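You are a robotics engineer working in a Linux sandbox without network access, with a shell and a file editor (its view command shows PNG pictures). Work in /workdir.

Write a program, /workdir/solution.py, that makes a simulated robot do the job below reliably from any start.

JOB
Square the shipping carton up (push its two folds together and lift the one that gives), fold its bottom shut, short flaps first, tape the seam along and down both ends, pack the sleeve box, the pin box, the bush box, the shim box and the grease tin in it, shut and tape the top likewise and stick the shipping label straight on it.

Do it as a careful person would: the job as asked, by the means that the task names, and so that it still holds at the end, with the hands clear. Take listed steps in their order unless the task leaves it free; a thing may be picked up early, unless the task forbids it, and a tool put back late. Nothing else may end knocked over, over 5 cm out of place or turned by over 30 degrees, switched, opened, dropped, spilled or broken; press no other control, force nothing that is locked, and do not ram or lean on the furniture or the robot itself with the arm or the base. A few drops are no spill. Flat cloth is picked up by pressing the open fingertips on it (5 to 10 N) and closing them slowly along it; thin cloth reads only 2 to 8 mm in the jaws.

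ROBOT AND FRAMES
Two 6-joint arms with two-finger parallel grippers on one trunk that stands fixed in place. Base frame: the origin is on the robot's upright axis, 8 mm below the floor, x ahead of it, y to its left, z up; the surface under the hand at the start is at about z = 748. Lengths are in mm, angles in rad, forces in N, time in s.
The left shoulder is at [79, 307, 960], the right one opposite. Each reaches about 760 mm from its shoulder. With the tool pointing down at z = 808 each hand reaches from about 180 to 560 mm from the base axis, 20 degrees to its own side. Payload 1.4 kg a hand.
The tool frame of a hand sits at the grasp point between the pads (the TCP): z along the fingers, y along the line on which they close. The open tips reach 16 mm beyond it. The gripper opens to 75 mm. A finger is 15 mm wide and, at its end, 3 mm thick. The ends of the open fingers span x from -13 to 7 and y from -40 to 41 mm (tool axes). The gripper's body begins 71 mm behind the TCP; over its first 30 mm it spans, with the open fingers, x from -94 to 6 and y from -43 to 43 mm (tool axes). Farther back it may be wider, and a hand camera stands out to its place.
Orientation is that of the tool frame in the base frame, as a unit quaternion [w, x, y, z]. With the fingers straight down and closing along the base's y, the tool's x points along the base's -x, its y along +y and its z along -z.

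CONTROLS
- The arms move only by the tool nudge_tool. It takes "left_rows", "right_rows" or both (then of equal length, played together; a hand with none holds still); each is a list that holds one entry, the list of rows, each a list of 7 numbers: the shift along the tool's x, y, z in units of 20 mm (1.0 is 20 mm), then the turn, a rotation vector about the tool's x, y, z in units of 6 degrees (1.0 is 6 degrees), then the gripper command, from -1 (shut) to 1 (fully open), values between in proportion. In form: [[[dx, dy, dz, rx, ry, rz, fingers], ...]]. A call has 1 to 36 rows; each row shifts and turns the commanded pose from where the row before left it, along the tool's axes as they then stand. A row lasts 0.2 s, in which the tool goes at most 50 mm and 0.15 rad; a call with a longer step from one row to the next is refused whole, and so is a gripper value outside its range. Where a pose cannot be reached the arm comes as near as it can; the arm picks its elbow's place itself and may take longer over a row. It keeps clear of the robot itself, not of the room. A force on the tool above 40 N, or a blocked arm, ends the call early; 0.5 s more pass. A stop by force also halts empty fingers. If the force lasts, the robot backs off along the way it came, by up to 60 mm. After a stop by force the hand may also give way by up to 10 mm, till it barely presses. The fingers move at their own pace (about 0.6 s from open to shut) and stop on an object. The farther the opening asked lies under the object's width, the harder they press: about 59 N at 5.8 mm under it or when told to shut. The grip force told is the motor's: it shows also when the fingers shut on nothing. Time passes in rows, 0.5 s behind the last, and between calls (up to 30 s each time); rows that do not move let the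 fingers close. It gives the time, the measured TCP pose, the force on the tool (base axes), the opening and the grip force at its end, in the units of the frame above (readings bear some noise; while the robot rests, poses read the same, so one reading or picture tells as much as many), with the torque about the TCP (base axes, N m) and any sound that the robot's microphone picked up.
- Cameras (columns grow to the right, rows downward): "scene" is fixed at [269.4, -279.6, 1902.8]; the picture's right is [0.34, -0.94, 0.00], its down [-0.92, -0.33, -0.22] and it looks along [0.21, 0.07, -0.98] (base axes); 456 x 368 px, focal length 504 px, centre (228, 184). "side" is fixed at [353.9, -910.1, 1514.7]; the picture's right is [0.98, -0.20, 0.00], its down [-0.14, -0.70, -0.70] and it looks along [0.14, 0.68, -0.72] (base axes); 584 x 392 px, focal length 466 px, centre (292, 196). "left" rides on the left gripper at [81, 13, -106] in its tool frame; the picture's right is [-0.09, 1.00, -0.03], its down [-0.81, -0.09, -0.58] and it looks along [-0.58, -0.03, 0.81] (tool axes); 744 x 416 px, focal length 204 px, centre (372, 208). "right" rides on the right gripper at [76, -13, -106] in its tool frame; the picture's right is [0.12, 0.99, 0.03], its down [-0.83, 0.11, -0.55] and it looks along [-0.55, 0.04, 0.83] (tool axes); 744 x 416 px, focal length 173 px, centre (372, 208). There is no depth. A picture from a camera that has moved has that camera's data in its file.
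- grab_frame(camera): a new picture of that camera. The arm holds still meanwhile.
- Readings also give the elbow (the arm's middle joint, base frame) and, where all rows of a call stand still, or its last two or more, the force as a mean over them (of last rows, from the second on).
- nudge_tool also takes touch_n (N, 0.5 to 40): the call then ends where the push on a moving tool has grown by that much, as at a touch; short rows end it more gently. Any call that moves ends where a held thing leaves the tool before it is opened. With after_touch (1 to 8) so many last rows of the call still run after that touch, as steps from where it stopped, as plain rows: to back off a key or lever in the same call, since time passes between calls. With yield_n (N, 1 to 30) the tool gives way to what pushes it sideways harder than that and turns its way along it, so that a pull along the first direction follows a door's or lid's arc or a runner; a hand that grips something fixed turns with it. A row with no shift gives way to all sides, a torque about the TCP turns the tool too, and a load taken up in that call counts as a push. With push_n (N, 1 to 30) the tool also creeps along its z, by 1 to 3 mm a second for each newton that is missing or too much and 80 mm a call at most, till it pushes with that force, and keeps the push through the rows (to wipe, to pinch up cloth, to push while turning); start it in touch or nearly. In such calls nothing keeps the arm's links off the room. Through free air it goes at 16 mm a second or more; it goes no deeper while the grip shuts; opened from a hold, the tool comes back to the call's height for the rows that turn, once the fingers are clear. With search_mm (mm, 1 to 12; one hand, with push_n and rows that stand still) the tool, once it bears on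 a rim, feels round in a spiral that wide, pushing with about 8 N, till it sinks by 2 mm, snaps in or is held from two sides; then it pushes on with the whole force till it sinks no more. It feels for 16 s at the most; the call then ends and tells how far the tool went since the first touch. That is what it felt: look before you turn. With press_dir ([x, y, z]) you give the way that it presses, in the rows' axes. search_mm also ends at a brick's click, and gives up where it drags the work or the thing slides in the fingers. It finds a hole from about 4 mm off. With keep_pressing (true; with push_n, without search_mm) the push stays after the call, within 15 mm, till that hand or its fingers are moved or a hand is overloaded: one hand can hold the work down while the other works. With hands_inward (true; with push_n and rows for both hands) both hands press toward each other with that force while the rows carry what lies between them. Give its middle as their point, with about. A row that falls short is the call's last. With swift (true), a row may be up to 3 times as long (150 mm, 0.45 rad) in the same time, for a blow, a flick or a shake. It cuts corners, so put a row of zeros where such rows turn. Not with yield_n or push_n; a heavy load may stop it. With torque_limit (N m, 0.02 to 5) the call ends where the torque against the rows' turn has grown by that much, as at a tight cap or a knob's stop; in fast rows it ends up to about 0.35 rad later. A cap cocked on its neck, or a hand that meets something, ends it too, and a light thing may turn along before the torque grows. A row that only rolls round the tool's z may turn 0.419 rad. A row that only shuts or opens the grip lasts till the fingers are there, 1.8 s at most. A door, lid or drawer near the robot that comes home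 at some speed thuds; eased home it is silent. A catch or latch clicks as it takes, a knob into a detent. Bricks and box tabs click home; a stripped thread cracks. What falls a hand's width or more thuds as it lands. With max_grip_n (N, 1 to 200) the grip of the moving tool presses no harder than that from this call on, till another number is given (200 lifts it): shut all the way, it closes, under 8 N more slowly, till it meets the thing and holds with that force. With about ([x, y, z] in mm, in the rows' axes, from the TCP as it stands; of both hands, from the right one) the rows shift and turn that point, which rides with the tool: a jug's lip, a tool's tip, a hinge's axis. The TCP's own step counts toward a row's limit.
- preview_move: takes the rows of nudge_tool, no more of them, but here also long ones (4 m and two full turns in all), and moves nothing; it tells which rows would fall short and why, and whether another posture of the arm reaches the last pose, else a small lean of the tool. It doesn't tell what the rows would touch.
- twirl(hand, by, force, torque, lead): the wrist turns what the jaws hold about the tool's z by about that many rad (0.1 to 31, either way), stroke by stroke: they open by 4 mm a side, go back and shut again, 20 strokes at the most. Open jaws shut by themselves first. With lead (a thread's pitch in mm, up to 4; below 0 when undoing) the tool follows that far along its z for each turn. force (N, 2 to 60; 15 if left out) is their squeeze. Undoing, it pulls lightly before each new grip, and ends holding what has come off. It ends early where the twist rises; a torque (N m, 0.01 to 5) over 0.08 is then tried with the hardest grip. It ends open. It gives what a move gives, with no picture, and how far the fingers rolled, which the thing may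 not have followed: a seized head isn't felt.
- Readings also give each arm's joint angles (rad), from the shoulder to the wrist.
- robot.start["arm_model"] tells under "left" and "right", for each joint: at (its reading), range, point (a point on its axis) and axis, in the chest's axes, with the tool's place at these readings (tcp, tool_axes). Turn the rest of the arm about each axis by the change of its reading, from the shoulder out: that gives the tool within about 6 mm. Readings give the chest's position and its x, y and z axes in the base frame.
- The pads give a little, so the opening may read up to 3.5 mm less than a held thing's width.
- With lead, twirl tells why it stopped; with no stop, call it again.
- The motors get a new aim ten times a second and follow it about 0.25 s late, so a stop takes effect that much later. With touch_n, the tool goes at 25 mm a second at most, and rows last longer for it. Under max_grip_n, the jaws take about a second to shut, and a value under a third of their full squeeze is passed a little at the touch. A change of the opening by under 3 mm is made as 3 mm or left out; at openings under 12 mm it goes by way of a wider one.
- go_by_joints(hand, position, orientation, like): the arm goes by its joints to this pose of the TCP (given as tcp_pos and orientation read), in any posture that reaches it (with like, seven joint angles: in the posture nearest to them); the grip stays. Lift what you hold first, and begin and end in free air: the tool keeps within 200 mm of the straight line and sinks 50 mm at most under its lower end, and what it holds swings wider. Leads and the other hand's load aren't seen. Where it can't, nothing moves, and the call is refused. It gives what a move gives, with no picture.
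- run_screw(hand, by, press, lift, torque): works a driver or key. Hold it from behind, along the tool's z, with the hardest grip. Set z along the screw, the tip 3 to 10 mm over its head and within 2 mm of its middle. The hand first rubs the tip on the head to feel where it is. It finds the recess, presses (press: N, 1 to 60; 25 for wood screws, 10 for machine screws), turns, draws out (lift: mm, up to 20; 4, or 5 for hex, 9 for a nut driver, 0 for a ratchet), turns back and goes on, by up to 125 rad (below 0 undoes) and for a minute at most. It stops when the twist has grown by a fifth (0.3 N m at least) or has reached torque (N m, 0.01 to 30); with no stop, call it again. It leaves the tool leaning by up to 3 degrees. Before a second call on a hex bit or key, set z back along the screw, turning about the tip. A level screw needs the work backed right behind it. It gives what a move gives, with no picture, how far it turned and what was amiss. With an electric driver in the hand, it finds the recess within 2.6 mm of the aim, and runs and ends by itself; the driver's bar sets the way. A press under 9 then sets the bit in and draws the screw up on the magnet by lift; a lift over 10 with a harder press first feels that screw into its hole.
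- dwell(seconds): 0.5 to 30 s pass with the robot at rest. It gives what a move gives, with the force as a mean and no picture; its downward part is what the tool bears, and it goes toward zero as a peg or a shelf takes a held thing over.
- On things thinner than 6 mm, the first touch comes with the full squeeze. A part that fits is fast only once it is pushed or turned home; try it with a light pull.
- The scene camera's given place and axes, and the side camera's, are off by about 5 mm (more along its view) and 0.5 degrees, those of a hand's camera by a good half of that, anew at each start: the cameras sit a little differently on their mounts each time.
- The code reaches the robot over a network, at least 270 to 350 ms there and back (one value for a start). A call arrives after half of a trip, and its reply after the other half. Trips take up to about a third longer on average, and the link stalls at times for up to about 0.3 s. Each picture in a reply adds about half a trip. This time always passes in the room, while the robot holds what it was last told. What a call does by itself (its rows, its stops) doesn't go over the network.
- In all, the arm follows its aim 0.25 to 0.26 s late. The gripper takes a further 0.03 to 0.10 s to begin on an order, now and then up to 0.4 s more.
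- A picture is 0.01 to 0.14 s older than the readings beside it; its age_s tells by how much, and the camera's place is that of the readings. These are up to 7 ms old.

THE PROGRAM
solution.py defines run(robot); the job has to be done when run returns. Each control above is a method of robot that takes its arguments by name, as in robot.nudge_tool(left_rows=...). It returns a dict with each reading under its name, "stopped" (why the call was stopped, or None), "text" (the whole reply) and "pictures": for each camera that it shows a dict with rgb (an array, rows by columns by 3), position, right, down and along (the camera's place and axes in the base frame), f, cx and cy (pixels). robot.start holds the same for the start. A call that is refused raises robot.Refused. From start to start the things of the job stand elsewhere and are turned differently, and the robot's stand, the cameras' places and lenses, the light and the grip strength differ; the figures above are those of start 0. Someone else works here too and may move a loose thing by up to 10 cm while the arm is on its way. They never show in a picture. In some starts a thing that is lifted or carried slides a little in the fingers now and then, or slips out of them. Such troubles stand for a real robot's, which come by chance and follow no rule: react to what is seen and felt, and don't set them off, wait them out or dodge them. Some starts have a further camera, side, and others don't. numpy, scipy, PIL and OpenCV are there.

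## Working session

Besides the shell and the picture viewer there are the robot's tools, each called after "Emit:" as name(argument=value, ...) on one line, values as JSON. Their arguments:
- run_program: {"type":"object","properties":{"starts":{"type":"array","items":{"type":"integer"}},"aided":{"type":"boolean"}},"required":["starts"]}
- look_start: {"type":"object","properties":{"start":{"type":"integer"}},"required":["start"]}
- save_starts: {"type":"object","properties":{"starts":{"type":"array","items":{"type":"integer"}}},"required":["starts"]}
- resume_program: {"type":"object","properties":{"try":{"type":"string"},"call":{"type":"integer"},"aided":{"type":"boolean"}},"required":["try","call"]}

Start 0 reads:
time_s: 0.0
left_tcp_pos: [295.2, 406.1, 959.5]
left_orientation: [-0.007, -0.005, 1.0, 0.003]
left_ft_force: [0.4, -1.2, -0.1]
left_moment: [-0.02, -0.03, 0.02]
left_finger_gap: 75.0
left_grip_force: 0.1
left_joint angles: [-0.36, 0.115, 0.0, 1.787, 1.251, 1.58, -0.349]
left_elbow: [107.2, 318.1, 1222.0]
right_tcp_pos: [311.9, -241.0, 983.3]
right_orientation: [-0.003, -0.001, 1.0, 0.004]
right_ft_force: [0.3, 0.6, 0.4]
right_moment: [0.0, 0.0, 0.02]
right_finger_gap: 75.0
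right_grip_force: 0.0
right_joint angles: [0.194, 0.115, 0.0, 1.691, 1.339, 1.564, 0.19]
right_elbow: [109.0, -289.9, 1222.1]
chest position: [-0.1, 0.1, 959.9]
chest axes: [[1.0, 0.0, 0.0], [0.0, 1.0, 0.0], [0.0, 0.0, 1.0]]
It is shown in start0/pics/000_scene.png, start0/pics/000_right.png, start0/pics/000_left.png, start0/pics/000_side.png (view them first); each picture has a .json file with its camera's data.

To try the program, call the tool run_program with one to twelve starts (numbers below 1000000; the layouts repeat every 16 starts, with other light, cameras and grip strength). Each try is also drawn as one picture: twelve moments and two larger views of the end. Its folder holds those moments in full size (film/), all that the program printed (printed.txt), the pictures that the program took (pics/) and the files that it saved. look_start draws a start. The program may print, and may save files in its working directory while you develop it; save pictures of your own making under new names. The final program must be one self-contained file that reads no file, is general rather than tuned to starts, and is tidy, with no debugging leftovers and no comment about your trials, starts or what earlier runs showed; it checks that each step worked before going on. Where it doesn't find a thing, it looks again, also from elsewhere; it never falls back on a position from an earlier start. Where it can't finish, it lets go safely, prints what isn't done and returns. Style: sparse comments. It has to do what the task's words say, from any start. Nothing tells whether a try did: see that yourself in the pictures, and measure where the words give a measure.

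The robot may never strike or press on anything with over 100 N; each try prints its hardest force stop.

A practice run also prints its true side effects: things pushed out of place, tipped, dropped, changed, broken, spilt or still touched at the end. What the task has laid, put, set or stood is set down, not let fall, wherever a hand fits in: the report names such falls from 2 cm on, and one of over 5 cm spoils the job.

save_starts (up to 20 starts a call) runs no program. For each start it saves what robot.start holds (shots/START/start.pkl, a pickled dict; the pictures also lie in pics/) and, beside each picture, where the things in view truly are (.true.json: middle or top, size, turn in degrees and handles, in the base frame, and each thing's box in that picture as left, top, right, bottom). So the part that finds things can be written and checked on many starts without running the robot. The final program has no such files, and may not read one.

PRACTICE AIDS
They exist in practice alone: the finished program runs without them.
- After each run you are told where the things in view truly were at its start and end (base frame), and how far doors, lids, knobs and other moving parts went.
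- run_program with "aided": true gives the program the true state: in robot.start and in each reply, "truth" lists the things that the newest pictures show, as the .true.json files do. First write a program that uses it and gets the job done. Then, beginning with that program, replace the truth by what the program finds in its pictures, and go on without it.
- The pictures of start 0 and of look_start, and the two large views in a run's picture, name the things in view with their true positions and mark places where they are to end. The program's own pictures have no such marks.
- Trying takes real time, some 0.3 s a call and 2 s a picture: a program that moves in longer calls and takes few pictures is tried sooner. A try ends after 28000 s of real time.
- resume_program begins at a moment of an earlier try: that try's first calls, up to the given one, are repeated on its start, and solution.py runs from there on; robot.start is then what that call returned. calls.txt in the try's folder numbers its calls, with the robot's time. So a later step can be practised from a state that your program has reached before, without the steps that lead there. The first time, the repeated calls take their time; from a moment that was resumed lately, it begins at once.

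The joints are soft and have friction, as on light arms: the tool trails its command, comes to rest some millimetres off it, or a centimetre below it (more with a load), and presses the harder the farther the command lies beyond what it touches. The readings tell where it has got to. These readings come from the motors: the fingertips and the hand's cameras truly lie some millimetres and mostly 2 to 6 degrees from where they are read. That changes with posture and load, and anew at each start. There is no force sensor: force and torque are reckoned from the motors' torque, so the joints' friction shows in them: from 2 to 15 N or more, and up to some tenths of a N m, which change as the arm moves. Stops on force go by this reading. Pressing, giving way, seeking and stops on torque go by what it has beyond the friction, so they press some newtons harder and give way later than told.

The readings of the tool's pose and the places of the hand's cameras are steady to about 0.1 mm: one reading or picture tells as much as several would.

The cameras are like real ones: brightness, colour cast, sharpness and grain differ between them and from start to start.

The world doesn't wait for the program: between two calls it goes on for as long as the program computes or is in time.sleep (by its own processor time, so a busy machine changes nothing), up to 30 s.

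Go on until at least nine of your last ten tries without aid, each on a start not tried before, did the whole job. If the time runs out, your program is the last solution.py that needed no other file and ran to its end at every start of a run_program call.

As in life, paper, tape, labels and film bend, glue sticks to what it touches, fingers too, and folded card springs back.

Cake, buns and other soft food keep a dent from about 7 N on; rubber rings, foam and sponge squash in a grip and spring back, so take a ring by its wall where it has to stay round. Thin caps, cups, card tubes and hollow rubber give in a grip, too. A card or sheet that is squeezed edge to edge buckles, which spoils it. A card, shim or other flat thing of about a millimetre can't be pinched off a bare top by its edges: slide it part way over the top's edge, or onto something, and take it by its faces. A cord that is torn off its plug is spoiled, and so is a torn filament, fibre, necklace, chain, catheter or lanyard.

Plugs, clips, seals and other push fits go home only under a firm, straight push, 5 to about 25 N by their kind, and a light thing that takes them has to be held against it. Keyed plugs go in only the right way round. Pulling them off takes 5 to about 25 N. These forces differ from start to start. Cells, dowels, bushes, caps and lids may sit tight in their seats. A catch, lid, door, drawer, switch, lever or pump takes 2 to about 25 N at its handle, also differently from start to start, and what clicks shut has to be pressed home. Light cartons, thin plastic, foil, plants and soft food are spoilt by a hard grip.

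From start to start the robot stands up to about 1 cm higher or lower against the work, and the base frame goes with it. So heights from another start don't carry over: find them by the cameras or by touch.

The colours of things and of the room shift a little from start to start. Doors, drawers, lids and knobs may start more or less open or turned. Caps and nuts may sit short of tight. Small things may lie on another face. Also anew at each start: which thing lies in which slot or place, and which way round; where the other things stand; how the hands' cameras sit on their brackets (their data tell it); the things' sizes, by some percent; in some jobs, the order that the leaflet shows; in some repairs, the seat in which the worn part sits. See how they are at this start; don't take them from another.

```bash
cd /workdir; ls -laR . | head -60; nproc; free -g; python3 -c "import cv2, numpy, scipy; print(cv2.__version__, numpy.__version__, scipy.__version__)"; pip list 2>/dev/null | head -80
```

```text
.:
total 16
drwxr-xr-x  4 agent agent 4096 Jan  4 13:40 .
drwxr-xr-x 22 root  root  4096 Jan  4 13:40 ..
drwxr-xr-x  2 agent agent 4096 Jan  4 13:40 pics
drwxr-xr-x  3 agent agent 4096 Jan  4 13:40 start0

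./pics:
total 8
drwxr-xr-x 2 agent agent 4096 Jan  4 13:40 .
drwxr-xr-x 4 agent agent 4096 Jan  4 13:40 ..

./start0:
total 12
drwxr-xr-x 3 agent agent 4096 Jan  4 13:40 .
drwxr-xr-x 4 agent agent 4096 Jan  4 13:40 ..
drwxr-xr-x 2 agent agent 4096 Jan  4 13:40 pics

./start0/pics:
total 1540
drwxr-xr-x 2 agent agent   4096 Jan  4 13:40 .
drwxr-xr-x 3 agent agent   4096 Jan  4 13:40 ..
-rw-r--r-- 1 agent agent    196 Jan  1  1970 000_left.json
-rw-r--r-- 1 agent agent 466839 Jan  1  1970 000_left.png
-rw-r--r-- 1 agent agent    198 Jan  1  1970 000_right.json
-rw-r--r-- 1 agent agent 419392 Jan  1  1970 000_right.png
-rw-r--r-- 1 agent agent    197 Jan  1  1970 000_scene.json
-rw-r--r-- 1 agent agent 270769 Jan  1  1970 000_scene.png
-rw-r--r-- 1 agent agent    197 Jan  1  1970 000_side.json
-rw-r--r-- 1 agent agent 387683 Jan  1  1970 000_side.png
2
               total        used        free      shared  buff/cache   available
Mem:               3           0           3           0           0           3
Swap:              0           0           0
4.12.0 2.3.5 1.16.1
```

View /workdir/start0/pics/000_scene.png

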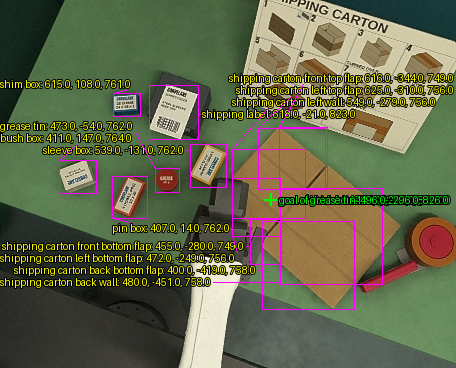

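View /workdir/start0/pics/000_side.png

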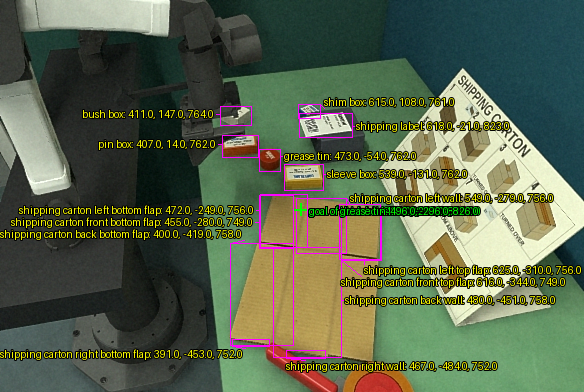

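View /workdir/start0/pics/000_left.png

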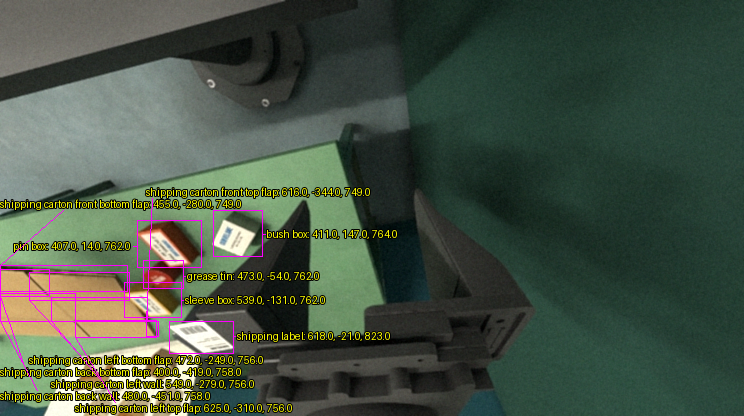

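View /workdir/start0/pics/000_right.png

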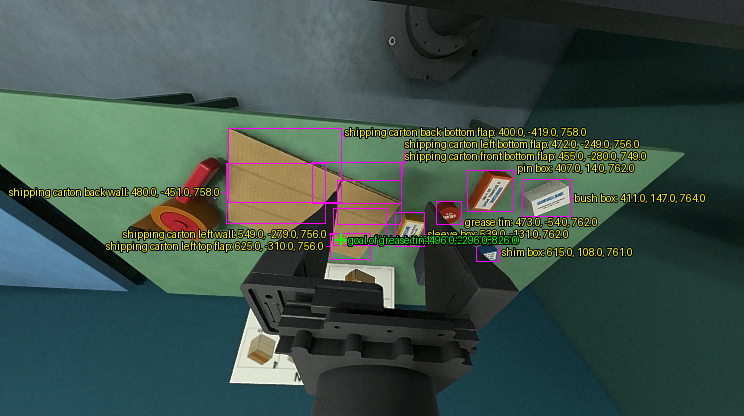

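Emit:
save_starts(starts=[0,1,2,3,4,5,6,7,8,9,10,11,12,13,14,15])

```text
shots/0: start.pkl, pics/000_scene.true.json, pics/000_right.true.json, pics/000_left.true.json, pics/000_side.true.json
shots/1: start.pkl, pics/000_scene.true.json, pics/000_right.true.json, pics/000_left.true.json, pics/000_side.true.json
shots/2: start.pkl, pics/000_scene.true.json, pics/000_right.true.json, pics/000_left.true.json, pics/000_side.true.json
shots/3: start.pkl, pics/000_scene.true.json, pics/000_right.true.json, pics/000_left.true.json, pics/000_side.true.json
shots/4: start.pkl, pics/000_scene.true.json, pics/000_right.true.json, pics/000_left.true.json, pics/000_side.true.json
shots/5: start.pkl, pics/000_scene.true.json, pics/000_right.true.json, pics/000_left.true.json, pics/000_side.true.json
shots/6: start.pkl, pics/000_scene.true.json, pics/000_right.true.json, pics/000_left.true.json, pics/000_side.true.json
shots/7: start.pkl, pics/000_scene.true.json, pics/000_right.true.json, pics/000_left.true.json, pics/000_side.true.json
shots/8: start.pkl, pics/000_scene.true.json, pics/000_right.true.json, pics/000_left.true.json, pics/000_side.true.json
shots/9: start.pkl, pics/000_scene.true.json, pics/000_right.true.json, pics/000_left.true.json, pics/000_side.true.json
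shots/10: start.pkl, pics/000_scene.true.json, pics/000_right.true.json, pics/000_left.true.json, pics/000_side.true.json
shots/11: start.pkl, pics/000_scene.true.json, pics/000_right.true.json, pics/000_left.true.json, pics/000_side.true.json
shots/12: start.pkl, pics/000_scene.true.json, pics/000_right.true.json, pics/000_left.true.json, pics/000_side.true.json
shots/13: start.pkl, pics/000_scene.true.json, pics/000_right.true.json, pics/000_left.true.json, pics/000_side.true.json
shots/14: start.pkl, pics/000_scene.true.json, pics/000_right.true.json, pics/000_left.true.json, pics/000_side.true.json
shots/15: start.pkl, pics/000_scene.true.json, pics/000_right.true.json, pics/000_left.true.json, pics/000_side.true.json
```

```bash
cd /workdir; ls -R shots/0; cat shots/0/pics/000_scene.true.json; echo; python3 -c "
import pickle, numpy as np
s=pickle.load(open('shots/0/start.pkl','rb'))
for k,v in s.items():
    if k=='pictures':
        for c,p in v.items(): print(c,{kk:(vv.shape if kk=='rgb' else vv) for kk,vv in p.items()})
    else: print(k,v)
"
```

```text
shots/0:
pics
start.pkl

shots/0/pics:
000_left.json
000_left.png
000_left.true.json
000_right.json
000_right.png
000_right.true.json
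000_scene.json
000_scene.png
000_scene.true.json
000_side.json
000_side.png
000_side.true.json
{"time_s": 0.0, "things": [{"name": "sleeve box", "centre": [539.0, -131.0, 762.0], "size": [86.0, 52.0, 28.0], "yaw": 173.0, "tilt": 0, "foot_top_z": [748.0, 776.0], "box": [190, 144, 226, 187]}, {"name": "shipping carton inside", "top": [496.0, -296.0, 826.0], "size": [208.0, 138.0], "yaw": -112.0}, {"name": "pin box", "centre": [407.0, 14.0, 762.0], "size": [86.0, 44.0, 28.0], "yaw": -2.0, "tilt": 0, "foot_top_z": [748.0, 776.0], "box": [112, 176, 147, 218]}, {"name": "bush box", "centre": [411.0, 147.0, 764.0], "size": [66.0, 52.0, 32.0], "yaw": 132.0, "tilt": 0, "foot_top_z": [748.0, 780.0], "box": [59, 160, 96, 193]}, {"name": "shim box", "centre": [615.0, 108.0, 761.0], "size": [60.0, 44.0, 26.0], "yaw": -66.0, "tilt": 0, "foot_top_z": [748.0, 774.0], "box": [113, 93, 140, 116]}, {"name": "grease tin", "centre": [473.0, -54.0, 762.0], "size": [52.0, 52.0, 28.0], "yaw": -70.0, "tilt": 0, "foot_top_z": [748.0, 776.0], "box": [155, 168, 179, 192]}, {"name": "shipping label", "centre": [618.0, -21.0, 823.0], "size": [76.0, 114.0, 0.0], "yaw": -89.0, "tilt": 0, "foot_top_z": [822.0, 823.0], "box": [149, 85, 198, 139]}, {"name": "shipping carton front bottom flap", "centre": [455.0, -280.0, 749.0], "handles": [[441.0, -236.0, 749.0]], "moves": "turns", "axis": [0.37, 0.93, 0.0], "pivot": [491.0, -294.0, 749.0], "now": 0.0, "shut_open": [90.0, 0.0], "box": [250, 219, 281, 264]}, {"name": "shipping carton left bottom flap", "centre": [472.0, -249.0, 756.0], "handles": [[435.0, -260.0, 757.0]], "moves": "turns", "axis": [-0.37, -0.93, 0.03], "pivot": [507.0, -263.0, 756.0], "now": 0.0, "shut_open": [90.0, 0.0], "box": [232, 178, 280, 236]}, {"name": "shipping carton back bottom flap",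 "centre": [400.0, -419.0, 758.0], "handles": [[359.0, -441.0, 758.0]], "moves": "turns", "axis": [-0.37, -0.93, 0.0], "pivot": [435.0, -433.0, 758.0], "now": 0.0, "shut_open": [90.0, 0.0], "box": [262, 221, 354, 309]}, {"name": "shipping carton right bottom flap", "centre": [391.0, -453.0, 752.0], "handles": [[372.0, -420.0, 751.0]], "moves": "turns", "axis": [0.37, 0.93, -0.03], "pivot": [426.0, -467.0, 752.0], "now": -0.0, "shut_open": [90.0, 0.0]}, {"name": "shipping carton left wall", "centre": [549.0, -279.0, 756.0], "moves": "turns", "axis": [-0.93, 0.37, 0.0], "pivot": [521.0, -349.0, 757.0], "now": 2.0, "shut_open": [90.0, 0.0], "box": [232, 149, 305, 218]}, {"name": "shipping carton back wall", "centre": [480.0, -451.0, 758.0], "moves": "turns", "axis": [-0.93, 0.37, 0.0], "pivot": [440.0, -553.0, 757.0], "now": 178.0, "shut_open": [90.0, 0.0], "box": [280, 188, 382, 284]}, {"name": "shipping carton right wall", "centre": [467.0, -484.0, 752.0], "moves": "turns", "axis": [-0.93, 0.37, 0.0], "pivot": [495.0, -414.0, 751.0], "now": 2.0, "shut_open": [90.0, 0.0]}, {"name": "shipping carton left top flap", "centre": [625.0, -310.0, 756.0], "handles": [[653.0, -321.0, 756.0]], "moves": "turns", "axis": [0.37, 0.93, -0.03], "pivot": [590.0, -295.0, 756.0], "now": 0.0, "shut_open": [90.0, 0.0], "box": [258, 128, 325, 189]}, {"name": "shipping carton front top flap", "centre": [616.0, -344.0, 749.0], "handles": [[643.0, -355.0, 749.0]], "moves": "turns", "axis": [-0.37, -0.93, 0.0], "pivot": [580.0, -330.0, 749.0], "now": 0.0, "shut_open": [90.0, 0.0], "box": [279, 127, 327, 189]}]}
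stopped None
text time_s: 0.0
left_tcp_pos: [295.2, 406.1, 959.5]
left_orientation: [-0.007, -0.005, 1.0, 0.003]
left_ft_force: [0.4, -1.2, -0.1]
left_moment: [-0.02, -0.03, 0.02]
left_finger_gap: 75.0
left_grip_force: 0.1
left_joint angles: [-0.36, 0.115, 0.0, 1.787, 1.251, 1.58, -0.349]
left_elbow: [107.2, 318.1, 1222.0]
right_tcp_pos: [311.9, -241.0, 983.3]
right_orientation: [-0.003, -0.001, 1.0, 0.004]
right_ft_force: [0.3, 0.6, 0.4]
right_moment: [0.0, 0.0, 0.02]
right_finger_gap: 75.0
right_grip_force: 0.0
right_joint angles: [0.194, 0.115, 0.0, 1.691, 1.339, 1.564, 0.19]
right_elbow: [109.0, -289.9, 1222.1]
chest position: [-0.1, 0.1, 959.9]
chest axes: [[1.0, 0.0, 0.0], [0.0, 1.0, 0.0], [0.0, 0.0, 1.0]]
time_s 0.0
left_tcp_pos [295.2, 406.1, 959.5]
left_orientation [-0.007, -0.005, 1.0, 0.003]
left_ft_force [0.4, -1.2, -0.1]
left_moment [-0.02, -0.03, 0.02]
left_finger_gap 75.0
left_grip_force 0.1
left_joint angles [-0.36, 0.115, 0.0, 1.787, 1.251, 1.58, -0.349]
left_elbow [107.2, 318.1, 1222.0]
right_tcp_pos [311.9, -241.0, 983.3]
right_orientation [-0.003, -0.001, 1.0, 0.004]
right_ft_force [0.3, 0.6, 0.4]
right_moment [0.0, 0.0, 0.02]
right_finger_gap 75.0
right_grip_force 0.0
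right_joint angles [0.194, 0.115, 0.0, 1.691, 1.339, 1.564, 0.19]
right_elbow [109.0, -289.9, 1222.1]
chest position [-0.1, 0.1, 959.9]
chest axes [[1.0, 0.0, 0.0], [0.0, 1.0, 0.0], [0.0, 0.0, 1.0]]
scene {'position': array([ 269.4, -279.6, 1902.8]), 'right': array([ 0.3391, -0.9407,  0.    ]), 'down': array([-0.9179, -0.3309, -0.2188]), 'along': array([ 0.2058,  0.0742, -0.9758]), 'f': 504.0, 'cx': 228.0, 'cy': 184.0, 'age_s': 0.084, 'rgb': (368, 456, 3)}
right {'position': array([ 236.6, -255.4, 1090. ]), 'right': array([-0.1189,  0.9928, -0.0169]), 'down': array([0.8283, 0.1085, 0.5497]), 'along': array([ 0.5475,  0.0512, -0.8353]), 'f': 173.3, 'cx': 372.0, 'cy': 208.0, 'age_s': 0.025, 'rgb': (416, 744, 3)}
left {'position': array([ 215.7,  419.2, 1067.2]), 'right': array([0.0769, 0.9964, 0.0345]), 'down': array([ 0.8168, -0.0829,  0.571 ]), 'along': array([ 0.5718, -0.0157, -0.8202]), 'f': 203.7, 'cx': 372.0, 'cy': 208.0, 'age_s': 0.041, 'rgb': (416, 744, 3)}
side {'position': array([ 353.9, -910.1, 1514.7]), 'right': array([ 0.9801, -0.1986,  0.    ]), 'down': array([-0.1425, -0.7034, -0.6964]), 'along': array([ 0.1383,  0.6825, -0.7177]), 'f': 465.5, 'cx': 292.0, 'cy': 196.0, 'age_s': 0.077, 'rgb': (392, 584, 3)}
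arm_model {'left': {'at': [-0.36024, 0.11572, 0.0, 1.78669, 1.25088, 1.5804, -0.34889], 'range': [[-2.58309, 3.01942], [-1.53589, 2.05949], [0.0, 0.0], [0.03491, 3.05433], [-1.53589, 1.53589], [0.03491, 3.10669], [-2.05949, 2.05949]], 'point': [[60.0, 300.0, -40.9], [78.7, 307.0, 0.0], [78.7, 307.0, 0.0], [107.2, 317.8, 262.2], [342.3, 406.3, 239.2], [378.5, 419.9, 164.8], [341.0, 406.2, 129.9]], 'axis': [[0.0, 0.0, -1.0], [-0.3525, 0.9358, 0.0], [0.0, 0.0, 0.0], [-0.3525, 0.9358, 0.0], [-0.3525, 0.9358, 0.0], [0.9358, 0.3524, -0.0115], [0.0141, -0.0049, 0.9999]], 'slides': [False, False, False, False, False, False, False], 'tcp': [295.1, 406.3, -0.4], 'tool_axes': [[-0.9998, -0.0113, 0.0141], [-0.0112, 0.9999, 0.005], [-0.0141, 0.0049, -0.9999]]}, 'right': {'at': [0.19303, 0.11519, 0.0, 1.69105, 1.33832, 1.56382, 0.19111], 'range': [[-2.58309, 3.01942], [-1.53589, 2.05949], [0.0, 0.0], [0.03491, 3.05433], [-1.53589, 1.53589], [0.03491, 3.10669], [-2.05949, 2.05949]], 'point': [[60.0, -300.0, -40.9], [79.6, -296.1, 0.0], [79.6, -296.1, 0.0], [109.4, -290.3, 262.3], [357.0, -241.9, 263.4], [395.5, -234.4, 189.3], [356.6, -241.8, 154.1]], 'axis': [[0.0, 0.0, 1.0], [-0.1919, 0.9814, 0.0], [0.0, 0.0, 0.0], [-0.1919, 0.9814, 0.0], [-0.1919, 0.9814, 0.0], [-0.9814, -0.1919, 0.0031], [-0.0044, 0.0063, -1.0]], 'slides': [False, False, False, False, False, False, False], 'tcp': [312.0, -241.0, 23.3], 'tool_axes': [[-1.0, -0.002, 0.0044], [-0.002, 1.0, 0.0063], [-0.0044, 0.0063, -1.0]]}}
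```

```bash
cd /workdir; mkdir -p v; python3 -c "
import pickle, numpy as np, cv2
for cam in ['scene','side']:
    ims=[]
    for i in range(16):
        s=pickle.load(open(f'shots/{i}/start.pkl','rb'))
        p=s['pictures'].get(cam)
        if p is None: ims.append(np.zeros((368,456,3),np.uint8)); continue
        print(cam,i,p['rgb'].shape,p['position'],p['along'],p['f'], s['left_tcp_pos'],s['right_tcp_pos'])
        ims.append(cv2.resize(p['rgb'],(456,368)))
    g=np.vstack([np.hstack(ims[r*4:r*4+4]) for r in range(4)])
    cv2.imwrite(f'v/all_{cam}.png',g[:,:,::-1])
s=pickle.load(open(f'shots/0/start.pkl','rb'))
for c,p in s['pictures'].items():
    cv2.imwrite(f'v/s0_{c}.png',cv2.resize(p['rgb'],None,fx=2.5,fy=2.5,interpolation=cv2.INTER_CUBIC)[:,:,::-1])
"
```

```text
scene 0 (368, 456, 3) [ 269.4 -279.6 1902.8] [ 0.2058  0.0742 -0.9758] 504.0 [295.2, 406.1, 959.5] [311.9, -241.0, 983.3]
scene 1 (368, 456, 3) [ 126.3 -141.2 1816.3] [ 0.227   0.0406 -0.9731] 403.7 [314.4, 102.4, 949.8] [375.9, -261.7, 949.1]
scene 2 (368, 456, 3) [ 752.6   79.3 1715.6] [-0.3697 -0.1684 -0.9138] 469.0 [374.2, 193.7, 949.5] [312.0, -111.7, 990.5]
scene 3 (368, 456, 3) [ 429.   123.1 1873.8] [-0.0185 -0.2409 -0.9704] 471.7 [299.3, 402.3, 957.0] [288.4, -269.5, 1025.5]
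scene 4 (368, 456, 3) [ 693.  -165.6 1879.3] [-0.1552  0.0717 -0.9853] 359.5 [365.1, 461.8, 948.0] [331.8, -211.9, 990.7]
scene 5 (368, 456, 3) [  72.9   -7.  1762.9] [ 0.2955  0.0484 -0.9541] 407.0 [338.9, 200.9, 962.6] [318.6, -88.4, 963.2]
scene 6 (368, 456, 3) [ 468.3  -84.8 1804.2] [ 0.0626  0.0442 -0.9971] 410.2 [329.2, 219.8, 962.0] [262.0, -77.3, 994.6]
scene 7 (368, 456, 3) [ 219.7 -371.8 1721.2] [ 0.1327  0.2778 -0.9514] 415.4 [359.7, 160.3, 944.4] [363.7, -146.8, 944.0]
scene 8 (368, 456, 3) [ 344.6  371.  1809.7] [ 0.1691 -0.3943 -0.9033] 424.1 [252.0, 478.0, 1012.5] [306.2, -127.9, 957.1]
scene 9 (368, 456, 3) [ 225.4 -525.  2061.5] [ 0.1497  0.3075 -0.9397] 505.5 [308.6, 128.0, 953.8] [329.6, -214.5, 954.2]
scene 10 (368, 456, 3) [ 642.9 -249.3 1777.4] [-0.1595  0.1241 -0.9794] 368.4 [319.5, 89.5, 958.4] [345.5, -188.5, 958.4]
scene 11 (368, 456, 3) [ 763.1 -193.  1843.5] [-0.3743  0.1274 -0.9185] 416.0 [384.8, 424.6, 948.9] [313.5, -239.4, 1009.6]
scene 12 (368, 456, 3) [  53.4  222.9 2185.3] [ 0.2641 -0.2759 -0.9242] 505.5 [295.1, 406.4, 950.8] [298.8, -256.8, 953.0]
scene 13 (368, 456, 3) [  67.9  163.8 1826.4] [ 0.2184 -0.3467 -0.9122] 405.8 [389.7, 420.4, 947.4] [283.6, -305.3, 985.1]
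scene 14 (368, 456, 3) [ 214.8 -256.2 1856.7] [ 0.2642  0.1649 -0.9503] 405.1 [330.7, 513.7, 947.4] [257.2, -468.4, 998.2]
scene 15 (368, 456, 3) [ 495.9 -140.3 1797.7] [-0.0644  0.0616 -0.996 ] 347.1 [260.6, 77.3, 1000.1] [354.5, -170.7, 950.9]
side 0 (392, 584, 3) [ 353.9 -910.1 1514.7] [ 0.1383  0.6825 -0.7177] 465.5 [295.2, 406.1, 959.5] [311.9, -241.0, 983.3]
side 1 (392, 584, 3) [ 139.  -796.  1514.2] [ 0.2652  0.6453 -0.7164] 508.8 [314.4, 102.4, 949.8] [375.9, -261.7, 949.1]
side 2 (392, 584, 3) [  -63.6 -1231.2  1930.7] [ 0.349   0.6874 -0.6369] 538.5 [374.2, 193.7, 949.5] [312.0, -111.7, 990.5]
side 3 (392, 584, 3) [ 146.4 -842.8 1440.5] [ 0.3505  0.6633 -0.6612] 458.9 [299.3, 402.3, 957.0] [288.4, -269.5, 1025.5]
side 4 (392, 584, 3) [   88.2 -1290.6  2061.8] [ 0.2741  0.6535 -0.7056] 538.5 [365.1, 461.8, 948.0] [331.8, -211.9, 990.7]
side 5 (392, 584, 3) [ 189.7 -687.9 1392.2] [ 0.2107  0.7102 -0.6717] 496.5 [338.9, 200.9, 962.6] [318.6, -88.4, 963.2]
side 6 (392, 584, 3) [ 282.7 -691.6 1457. ] [ 0.2836  0.6843 -0.6717] 459.4 [329.2, 219.8, 962.0] [262.0, -77.3, 994.6]
side 7 (392, 584, 3) [  143.7 -1262.3  2007.2] [ 0.1291  0.6761 -0.7255] 538.5 [359.7, 160.3, 944.4] [363.7, -146.8, 944.0]
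side 8 (392, 584, 3) [ 361.4 -673.9 1535.2] [ 0.213   0.6668 -0.7142] 426.0 [252.0, 478.0, 1012.5] [306.2, -127.9, 957.1]
side 9 (392, 584, 3) [ 773.7 -502.9 1634.3] [-0.3253  0.3898 -0.8615] 362.6 [308.6, 128.0, 953.8] [329.6, -214.5, 954.2]
side 10 (392, 584, 3) [ 290.8 -804.5 1479.7] [ 0.1833  0.6486 -0.7387] 533.1 [319.5, 89.5, 958.4] [345.5, -188.5, 958.4]
side 11 (392, 584, 3) [  95.3 -697.4 1661. ] [ 0.3653  0.4688 -0.8042] 437.2 [384.8, 424.6, 948.9] [313.5, -239.4, 1009.6]
side 12 (392, 584, 3) [ -13.5 -847.8 1390.3] [ 0.4775  0.6762 -0.561 ] 481.8 [295.1, 406.4, 950.8] [298.8, -256.8, 953.0]
side 13 (392, 584, 3) [-513.6 -793.6 2233.7] [ 0.4939  0.3423 -0.7993] 538.5 [389.7, 420.4, 947.4] [283.6, -305.3, 985.1]
side 14 (392, 584, 3) [ 748.9 -897.  1872. ] [-0.1835  0.5878 -0.7879] 538.5 [330.7, 513.7, 947.4] [257.2, -468.4, 998.2]
side 15 (392, 584, 3) [   45.4 -1026.5  1638.8] [ 0.2988  0.7066 -0.6415] 538.5 [260.6, 77.3, 1000.1] [354.5, -170.7, 950.9]
```

View /workdir/v/all_scene.png

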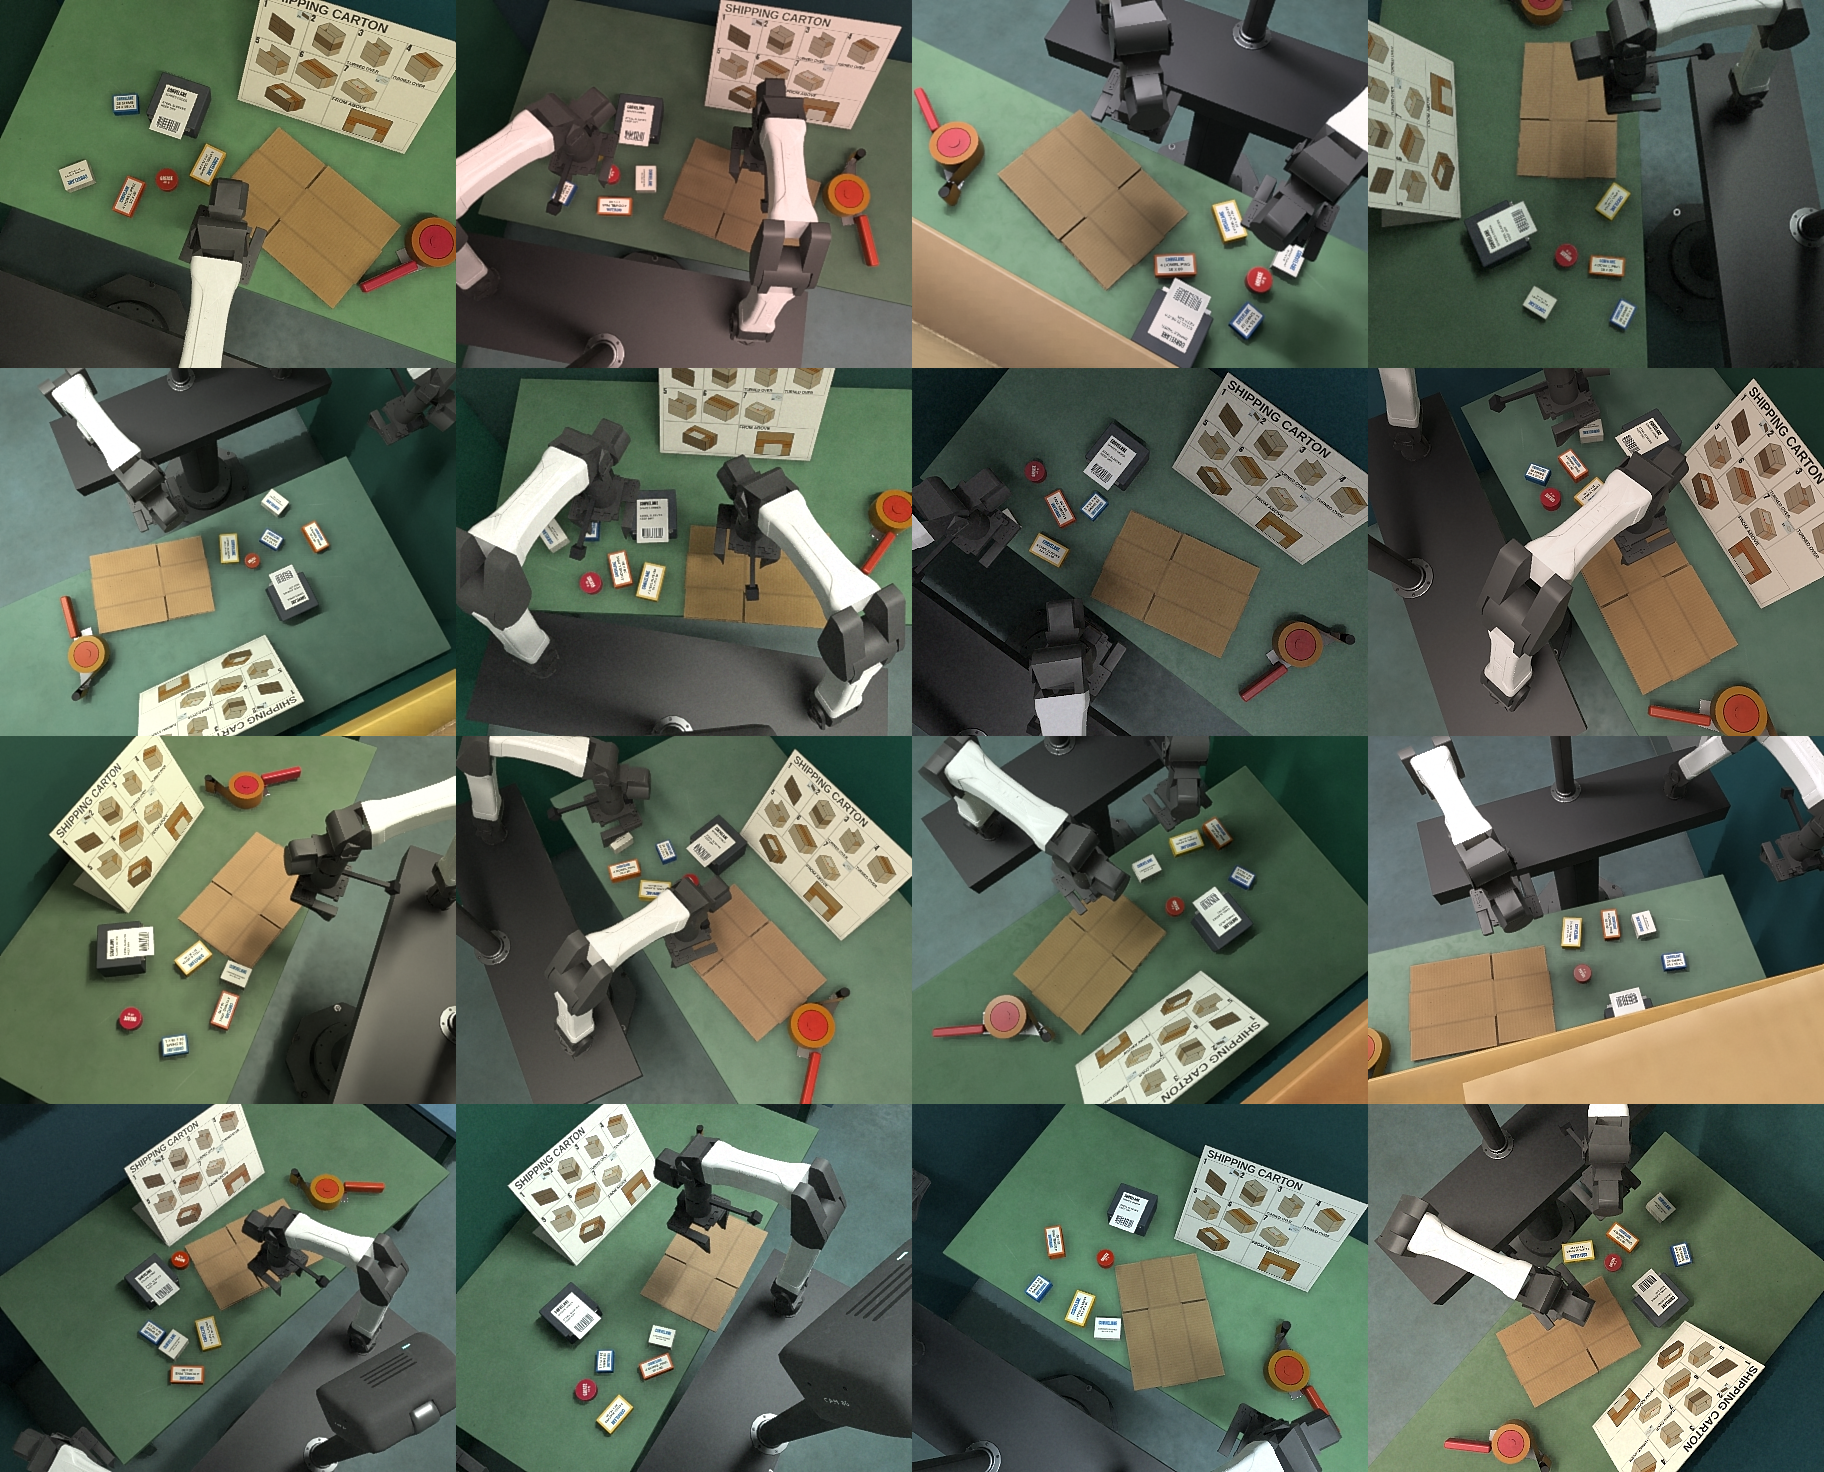

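View /workdir/v/s0_side.png

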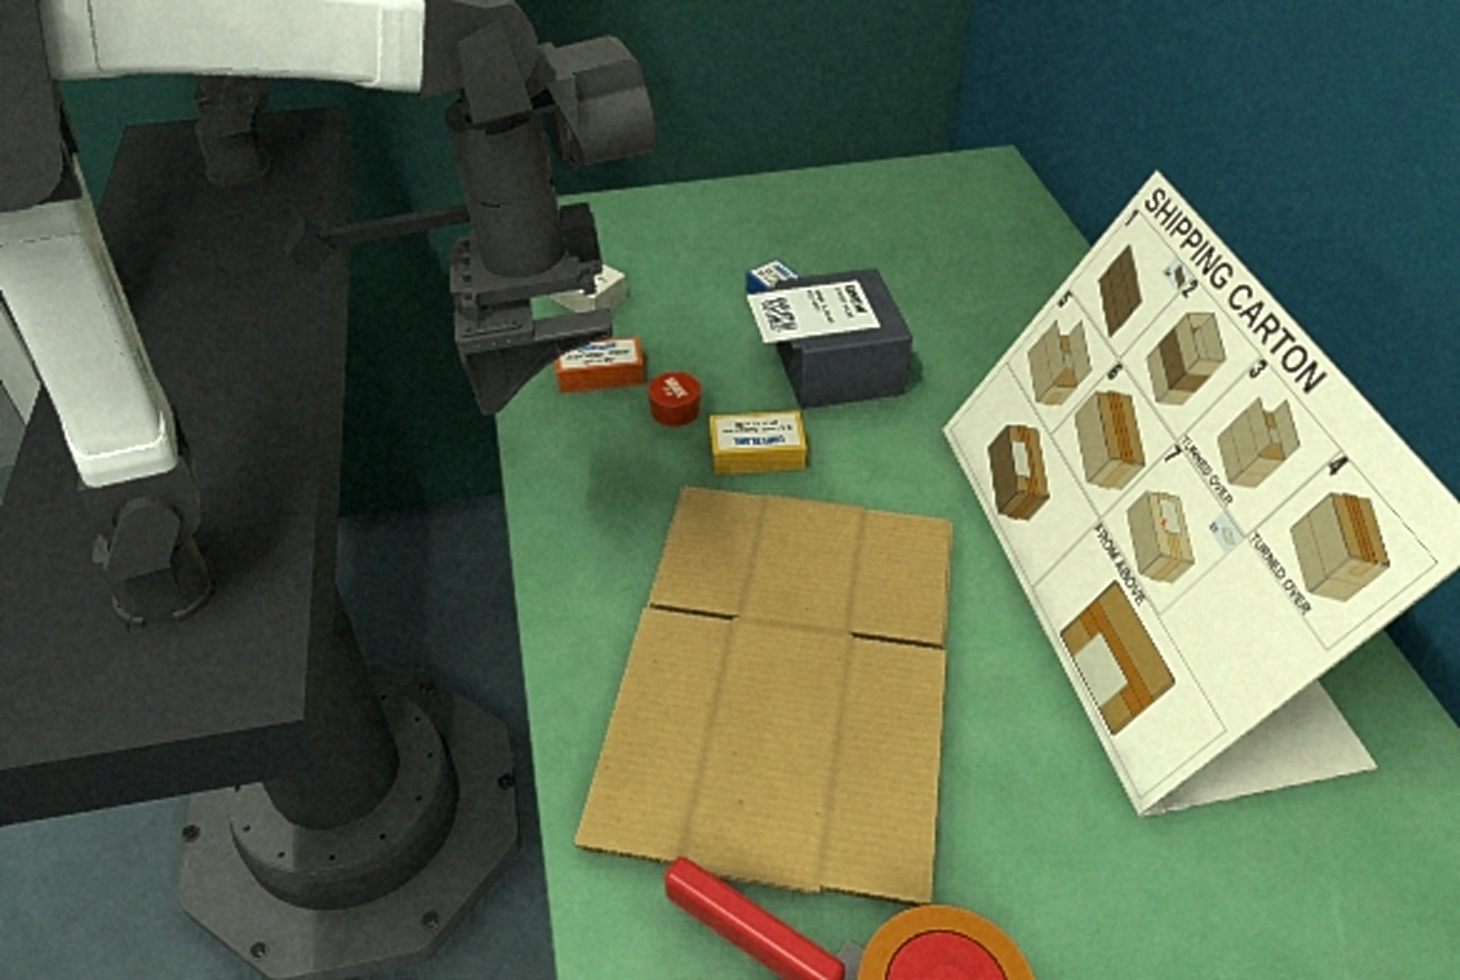

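```bash
cd /workdir; python3 -c "
import json,glob
names={}
for i in range(16):
    th={}
    for f in glob.glob(f'shots/{i}/pics/*.true.json'):
        for t in json.load(open(f))['things']:
            th[t['name']]=t
    for n in th: names.setdefault(n,0); names[n]+=1
    if i in (2,6):
        for n,t in th.items(): print({k:v for k,v in t.items() if k!='box'})
print(names)
"
```

```text
{'name': 'shipping carton', 'centre': [452.0, -118.0, 738.0], 'size': [220.0, 96.0, 4.0], 'yaw': -111.0, 'tilt': 0, 'foot_top_z': [736.0, 740.0]}
{'name': 'sleeve box', 'centre': [364.0, 115.0, 750.0], 'size': [84.0, 51.0, 27.0], 'yaw': -141.0, 'tilt': 0, 'foot_top_z': [736.0, 764.0]}
{'name': 'shipping carton inside', 'top': [413.0, -103.0, 815.0], 'size': [208.0, 138.0], 'yaw': -111.0}
{'name': 'pin box', 'centre': [502.0, 46.0, 750.0], 'size': [84.0, 43.0, 27.0], 'yaw': 117.0, 'tilt': 0, 'foot_top_z': [736.0, 764.0]}
{'name': 'bush box', 'centre': [391.0, 256.0, 752.0], 'size': [65.0, 51.0, 31.0], 'yaw': -5.0, 'tilt': 0, 'foot_top_z': [736.0, 767.0]}
{'name': 'shim box', 'centre': [544.0, 218.0, 749.0], 'size': [59.0, 43.0, 25.0], 'yaw': 162.0, 'tilt': 0, 'foot_top_z': [736.0, 762.0]}
{'name': 'grease tin', 'centre': [460.0, 213.0, 752.0], 'size': [51.0, 51.0, 32.0], 'yaw': -175.0, 'tilt': 0, 'foot_top_z': [736.0, 768.0]}
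{'name': 'shipping label', 'centre': [599.0, 92.0, 811.0], 'size': [76.0, 114.0, 0.0], 'yaw': -94.0, 'tilt': 0, 'foot_top_z': [811.0, 812.0]}
{'name': 'shipping carton front bottom flap', 'centre': [372.0, -87.0, 738.0], 'handles': [[357.0, -43.0, 738.0]], 'moves': 'turns', 'axis': [0.36, 0.93, 0.0], 'pivot': [407.0, -100.0, 738.0], 'now': 0.0, 'shut_open': [90.0, 0.0]}
{'name': 'shipping carton left bottom flap', 'centre': [388.0, -55.0, 744.0], 'handles': [[352.0, -67.0, 745.0]], 'moves': 'turns', 'axis': [-0.36, -0.93, 0.03], 'pivot': [424.0, -69.0, 744.0], 'now': 0.0, 'shut_open': [90.0, 0.0]}
{'name': 'shipping carton back bottom flap', 'centre': [317.0, -226.0, 747.0], 'handles': [[276.0, -249.0, 747.0]], 'moves': 'turns', 'axis': [-0.36, -0.93, 0.0], 'pivot': [353.0, -240.0, 747.0], 'now': 0.0, 'shut_open': [90.0, 0.0]}
{'name': 'shipping carton left wall', 'centre': [465.0, -85.0, 744.0], 'moves': 'turns', 'axis': [-0.93, 0.36, 0.0], 'pivot': [437.0, -155.0, 745.0], 'now': 2.0, 'shut_open': [90.0, 0.0]}
{'name': 'shipping carton back wall', 'centre': [397.0, -258.0, 747.0], 'moves': 'turns', 'axis': [-0.93, 0.36, 0.0], 'pivot': [357.0, -360.0, 745.0], 'now': 178.0, 'shut_open': [90.0, 0.0]}
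{'name': 'label feeder', 'centre': [625.0, 90.0, 774.0], 'size': [120.0, 118.0, 75.0], 'yaw': -94.0, 'tilt': 0, 'foot_top_z': [736.0, 811.0]}
{'name': 'shipping carton left top flap', 'centre': [542.0, -115.0, 744.0], 'handles': [[569.0, -126.0, 744.0]], 'moves': 'turns', 'axis': [0.36, 0.93, -0.03], 'pivot': [506.0, -101.0, 744.0], 'now': 0.0, 'shut_open': [90.0, 0.0]}
{'name': 'shipping carton front top flap', 'centre': [532.0, -150.0, 738.0], 'handles': [[560.0, -160.0, 738.0]], 'moves': 'turns', 'axis': [-0.36, -0.93, 0.0], 'pivot': [497.0, -136.0, 738.0], 'now': 0.0, 'shut_open': [90.0, 0.0]}
{'name': 'shipping carton', 'centre': [510.0, -92.0, 750.0], 'size': [220.0, 96.0, 4.0], 'yaw': -80.0, 'tilt': 0, 'foot_top_z': [748.0, 751.0]}
{'name': 'sleeve box', 'centre': [406.0, 142.0, 762.0], 'size': [87.0, 53.0, 28.0], 'yaw': -83.0, 'tilt': 0, 'foot_top_z': [748.0, 776.0]}
{'name': 'shipping carton inside', 'top': [469.0, -99.0, 826.0], 'size': [208.0, 138.0], 'yaw': -80.0}
{'name': 'pin box', 'centre': [507.0, 183.0, 762.0], 'size': [87.0, 44.0, 28.0], 'yaw': 64.0, 'tilt': 0, 'foot_top_z': [748.0, 776.0]}
{'name': 'bush box', 'centre': [390.0, 277.0, 764.0], 'size': [67.0, 53.0, 32.0], 'yaw': 160.0, 'tilt': 0, 'foot_top_z': [748.0, 780.0]}
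{'name': 'shim box', 'centre': [563.0, 117.0, 761.0], 'size': [61.0, 44.0, 26.0], 'yaw': 174.0, 'tilt': 0, 'foot_top_z': [748.0, 774.0]}
{'name': 'grease tin', 'centre': [547.0, 291.0, 763.0], 'size': [52.0, 52.0, 31.0], 'yaw': 33.0, 'tilt': 0, 'foot_top_z': [748.0, 779.0]}
{'name': 'shipping label', 'centre': [667.0, 138.0, 823.0], 'size': [76.0, 114.0, 0.0], 'yaw': -92.0, 'tilt': 0, 'foot_top_z': [822.0, 824.0]}
{'name': 'shipping carton left bottom flap', 'centre': [423.0, -72.0, 756.0], 'handles': [[398.0, -101.0, 757.0]], 'moves': 'turns', 'axis': [0.18, -0.98, 0.03], 'pivot': [461.0, -65.0, 756.0], 'now': 0.0, 'shut_open': [90.0, 0.0]}
{'name': 'shipping carton front bottom flap', 'centre': [426.0, -107.0, 750.0], 'handles': [[390.0, -78.0, 750.0]], 'moves': 'turns', 'axis': [-0.18, 0.98, 0.0], 'pivot': [463.0, -100.0, 750.0], 'now': 0.0, 'shut_open': [90.0, 0.0]}
{'name': 'shipping carton left wall', 'centre': [504.0, -57.0, 756.0], 'moves': 'turns', 'axis': [-0.98, -0.18, 0.0], 'pivot': [518.0, -131.0, 757.0], 'now': 2.0, 'shut_open': [90.0, 0.0]}
{'name': 'shipping carton back bottom flap', 'centre': [453.0, -255.0, 759.0], 'handles': [[430.0, -295.0, 759.0]], 'moves': 'turns', 'axis': [0.18, -0.98, 0.0], 'pivot': [490.0, -248.0, 759.0], 'now': 0.0, 'shut_open': [90.0, 0.0]}
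{'name': 'shipping carton right bottom flap', 'centre': [463.0, -289.0, 752.0], 'handles': [[429.0, -270.0, 752.0]], 'moves': 'turns', 'axis': [-0.18, 0.98, -0.03], 'pivot': [501.0, -282.0, 752.0], 'now': -0.0, 'shut_open': [90.0, 0.0]}
{'name': 'shipping carton back wall', 'centre': [538.0, -239.0, 759.0], 'moves': 'turns', 'axis': [-0.98, -0.18, 0.0], 'pivot': [558.0, -347.0, 757.0], 'now': 178.0, 'shut_open': [90.0, 0.0]}
{'name': 'shipping carton left top flap', 'centre': [585.0, -42.0, 756.0], 'handles': [[614.0, -37.0, 756.0]], 'moves': 'turns', 'axis': [-0.18, 0.98, -0.03], 'pivot': [548.0, -49.0, 756.0], 'now': 0.0, 'shut_open': [90.0, 0.0]}
{'name': 'shipping carton front top flap', 'centre': [595.0, -76.0, 750.0], 'handles': [[625.0, -70.0, 750.0]], 'moves': 'turns', 'axis': [0.18, -0.98, 0.0], 'pivot': [558.0, -83.0, 750.0], 'now': 0.0, 'shut_open': [90.0, 0.0]}
{'sleeve box': 16, 'shipping carton inside': 16, 'pin box': 16, 'bush box': 16, 'shim box': 16, 'grease tin': 16, 'shipping label': 16, 'shipping carton front bottom flap': 15, 'shipping carton left bottom flap': 14, 'shipping carton back bottom flap': 16, 'shipping carton right bottom flap': 8, 'shipping carton left wall': 15, 'shipping carton back wall': 16, 'shipping carton right wall': 7, 'shipping carton left top flap': 13, 'shipping carton front top flap': 14, 'shipping carton': 12, 'shipping carton back top flap': 6, 'label feeder': 4, 'red tape gun': 1, 'shipping carton right top flap': 1}
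```

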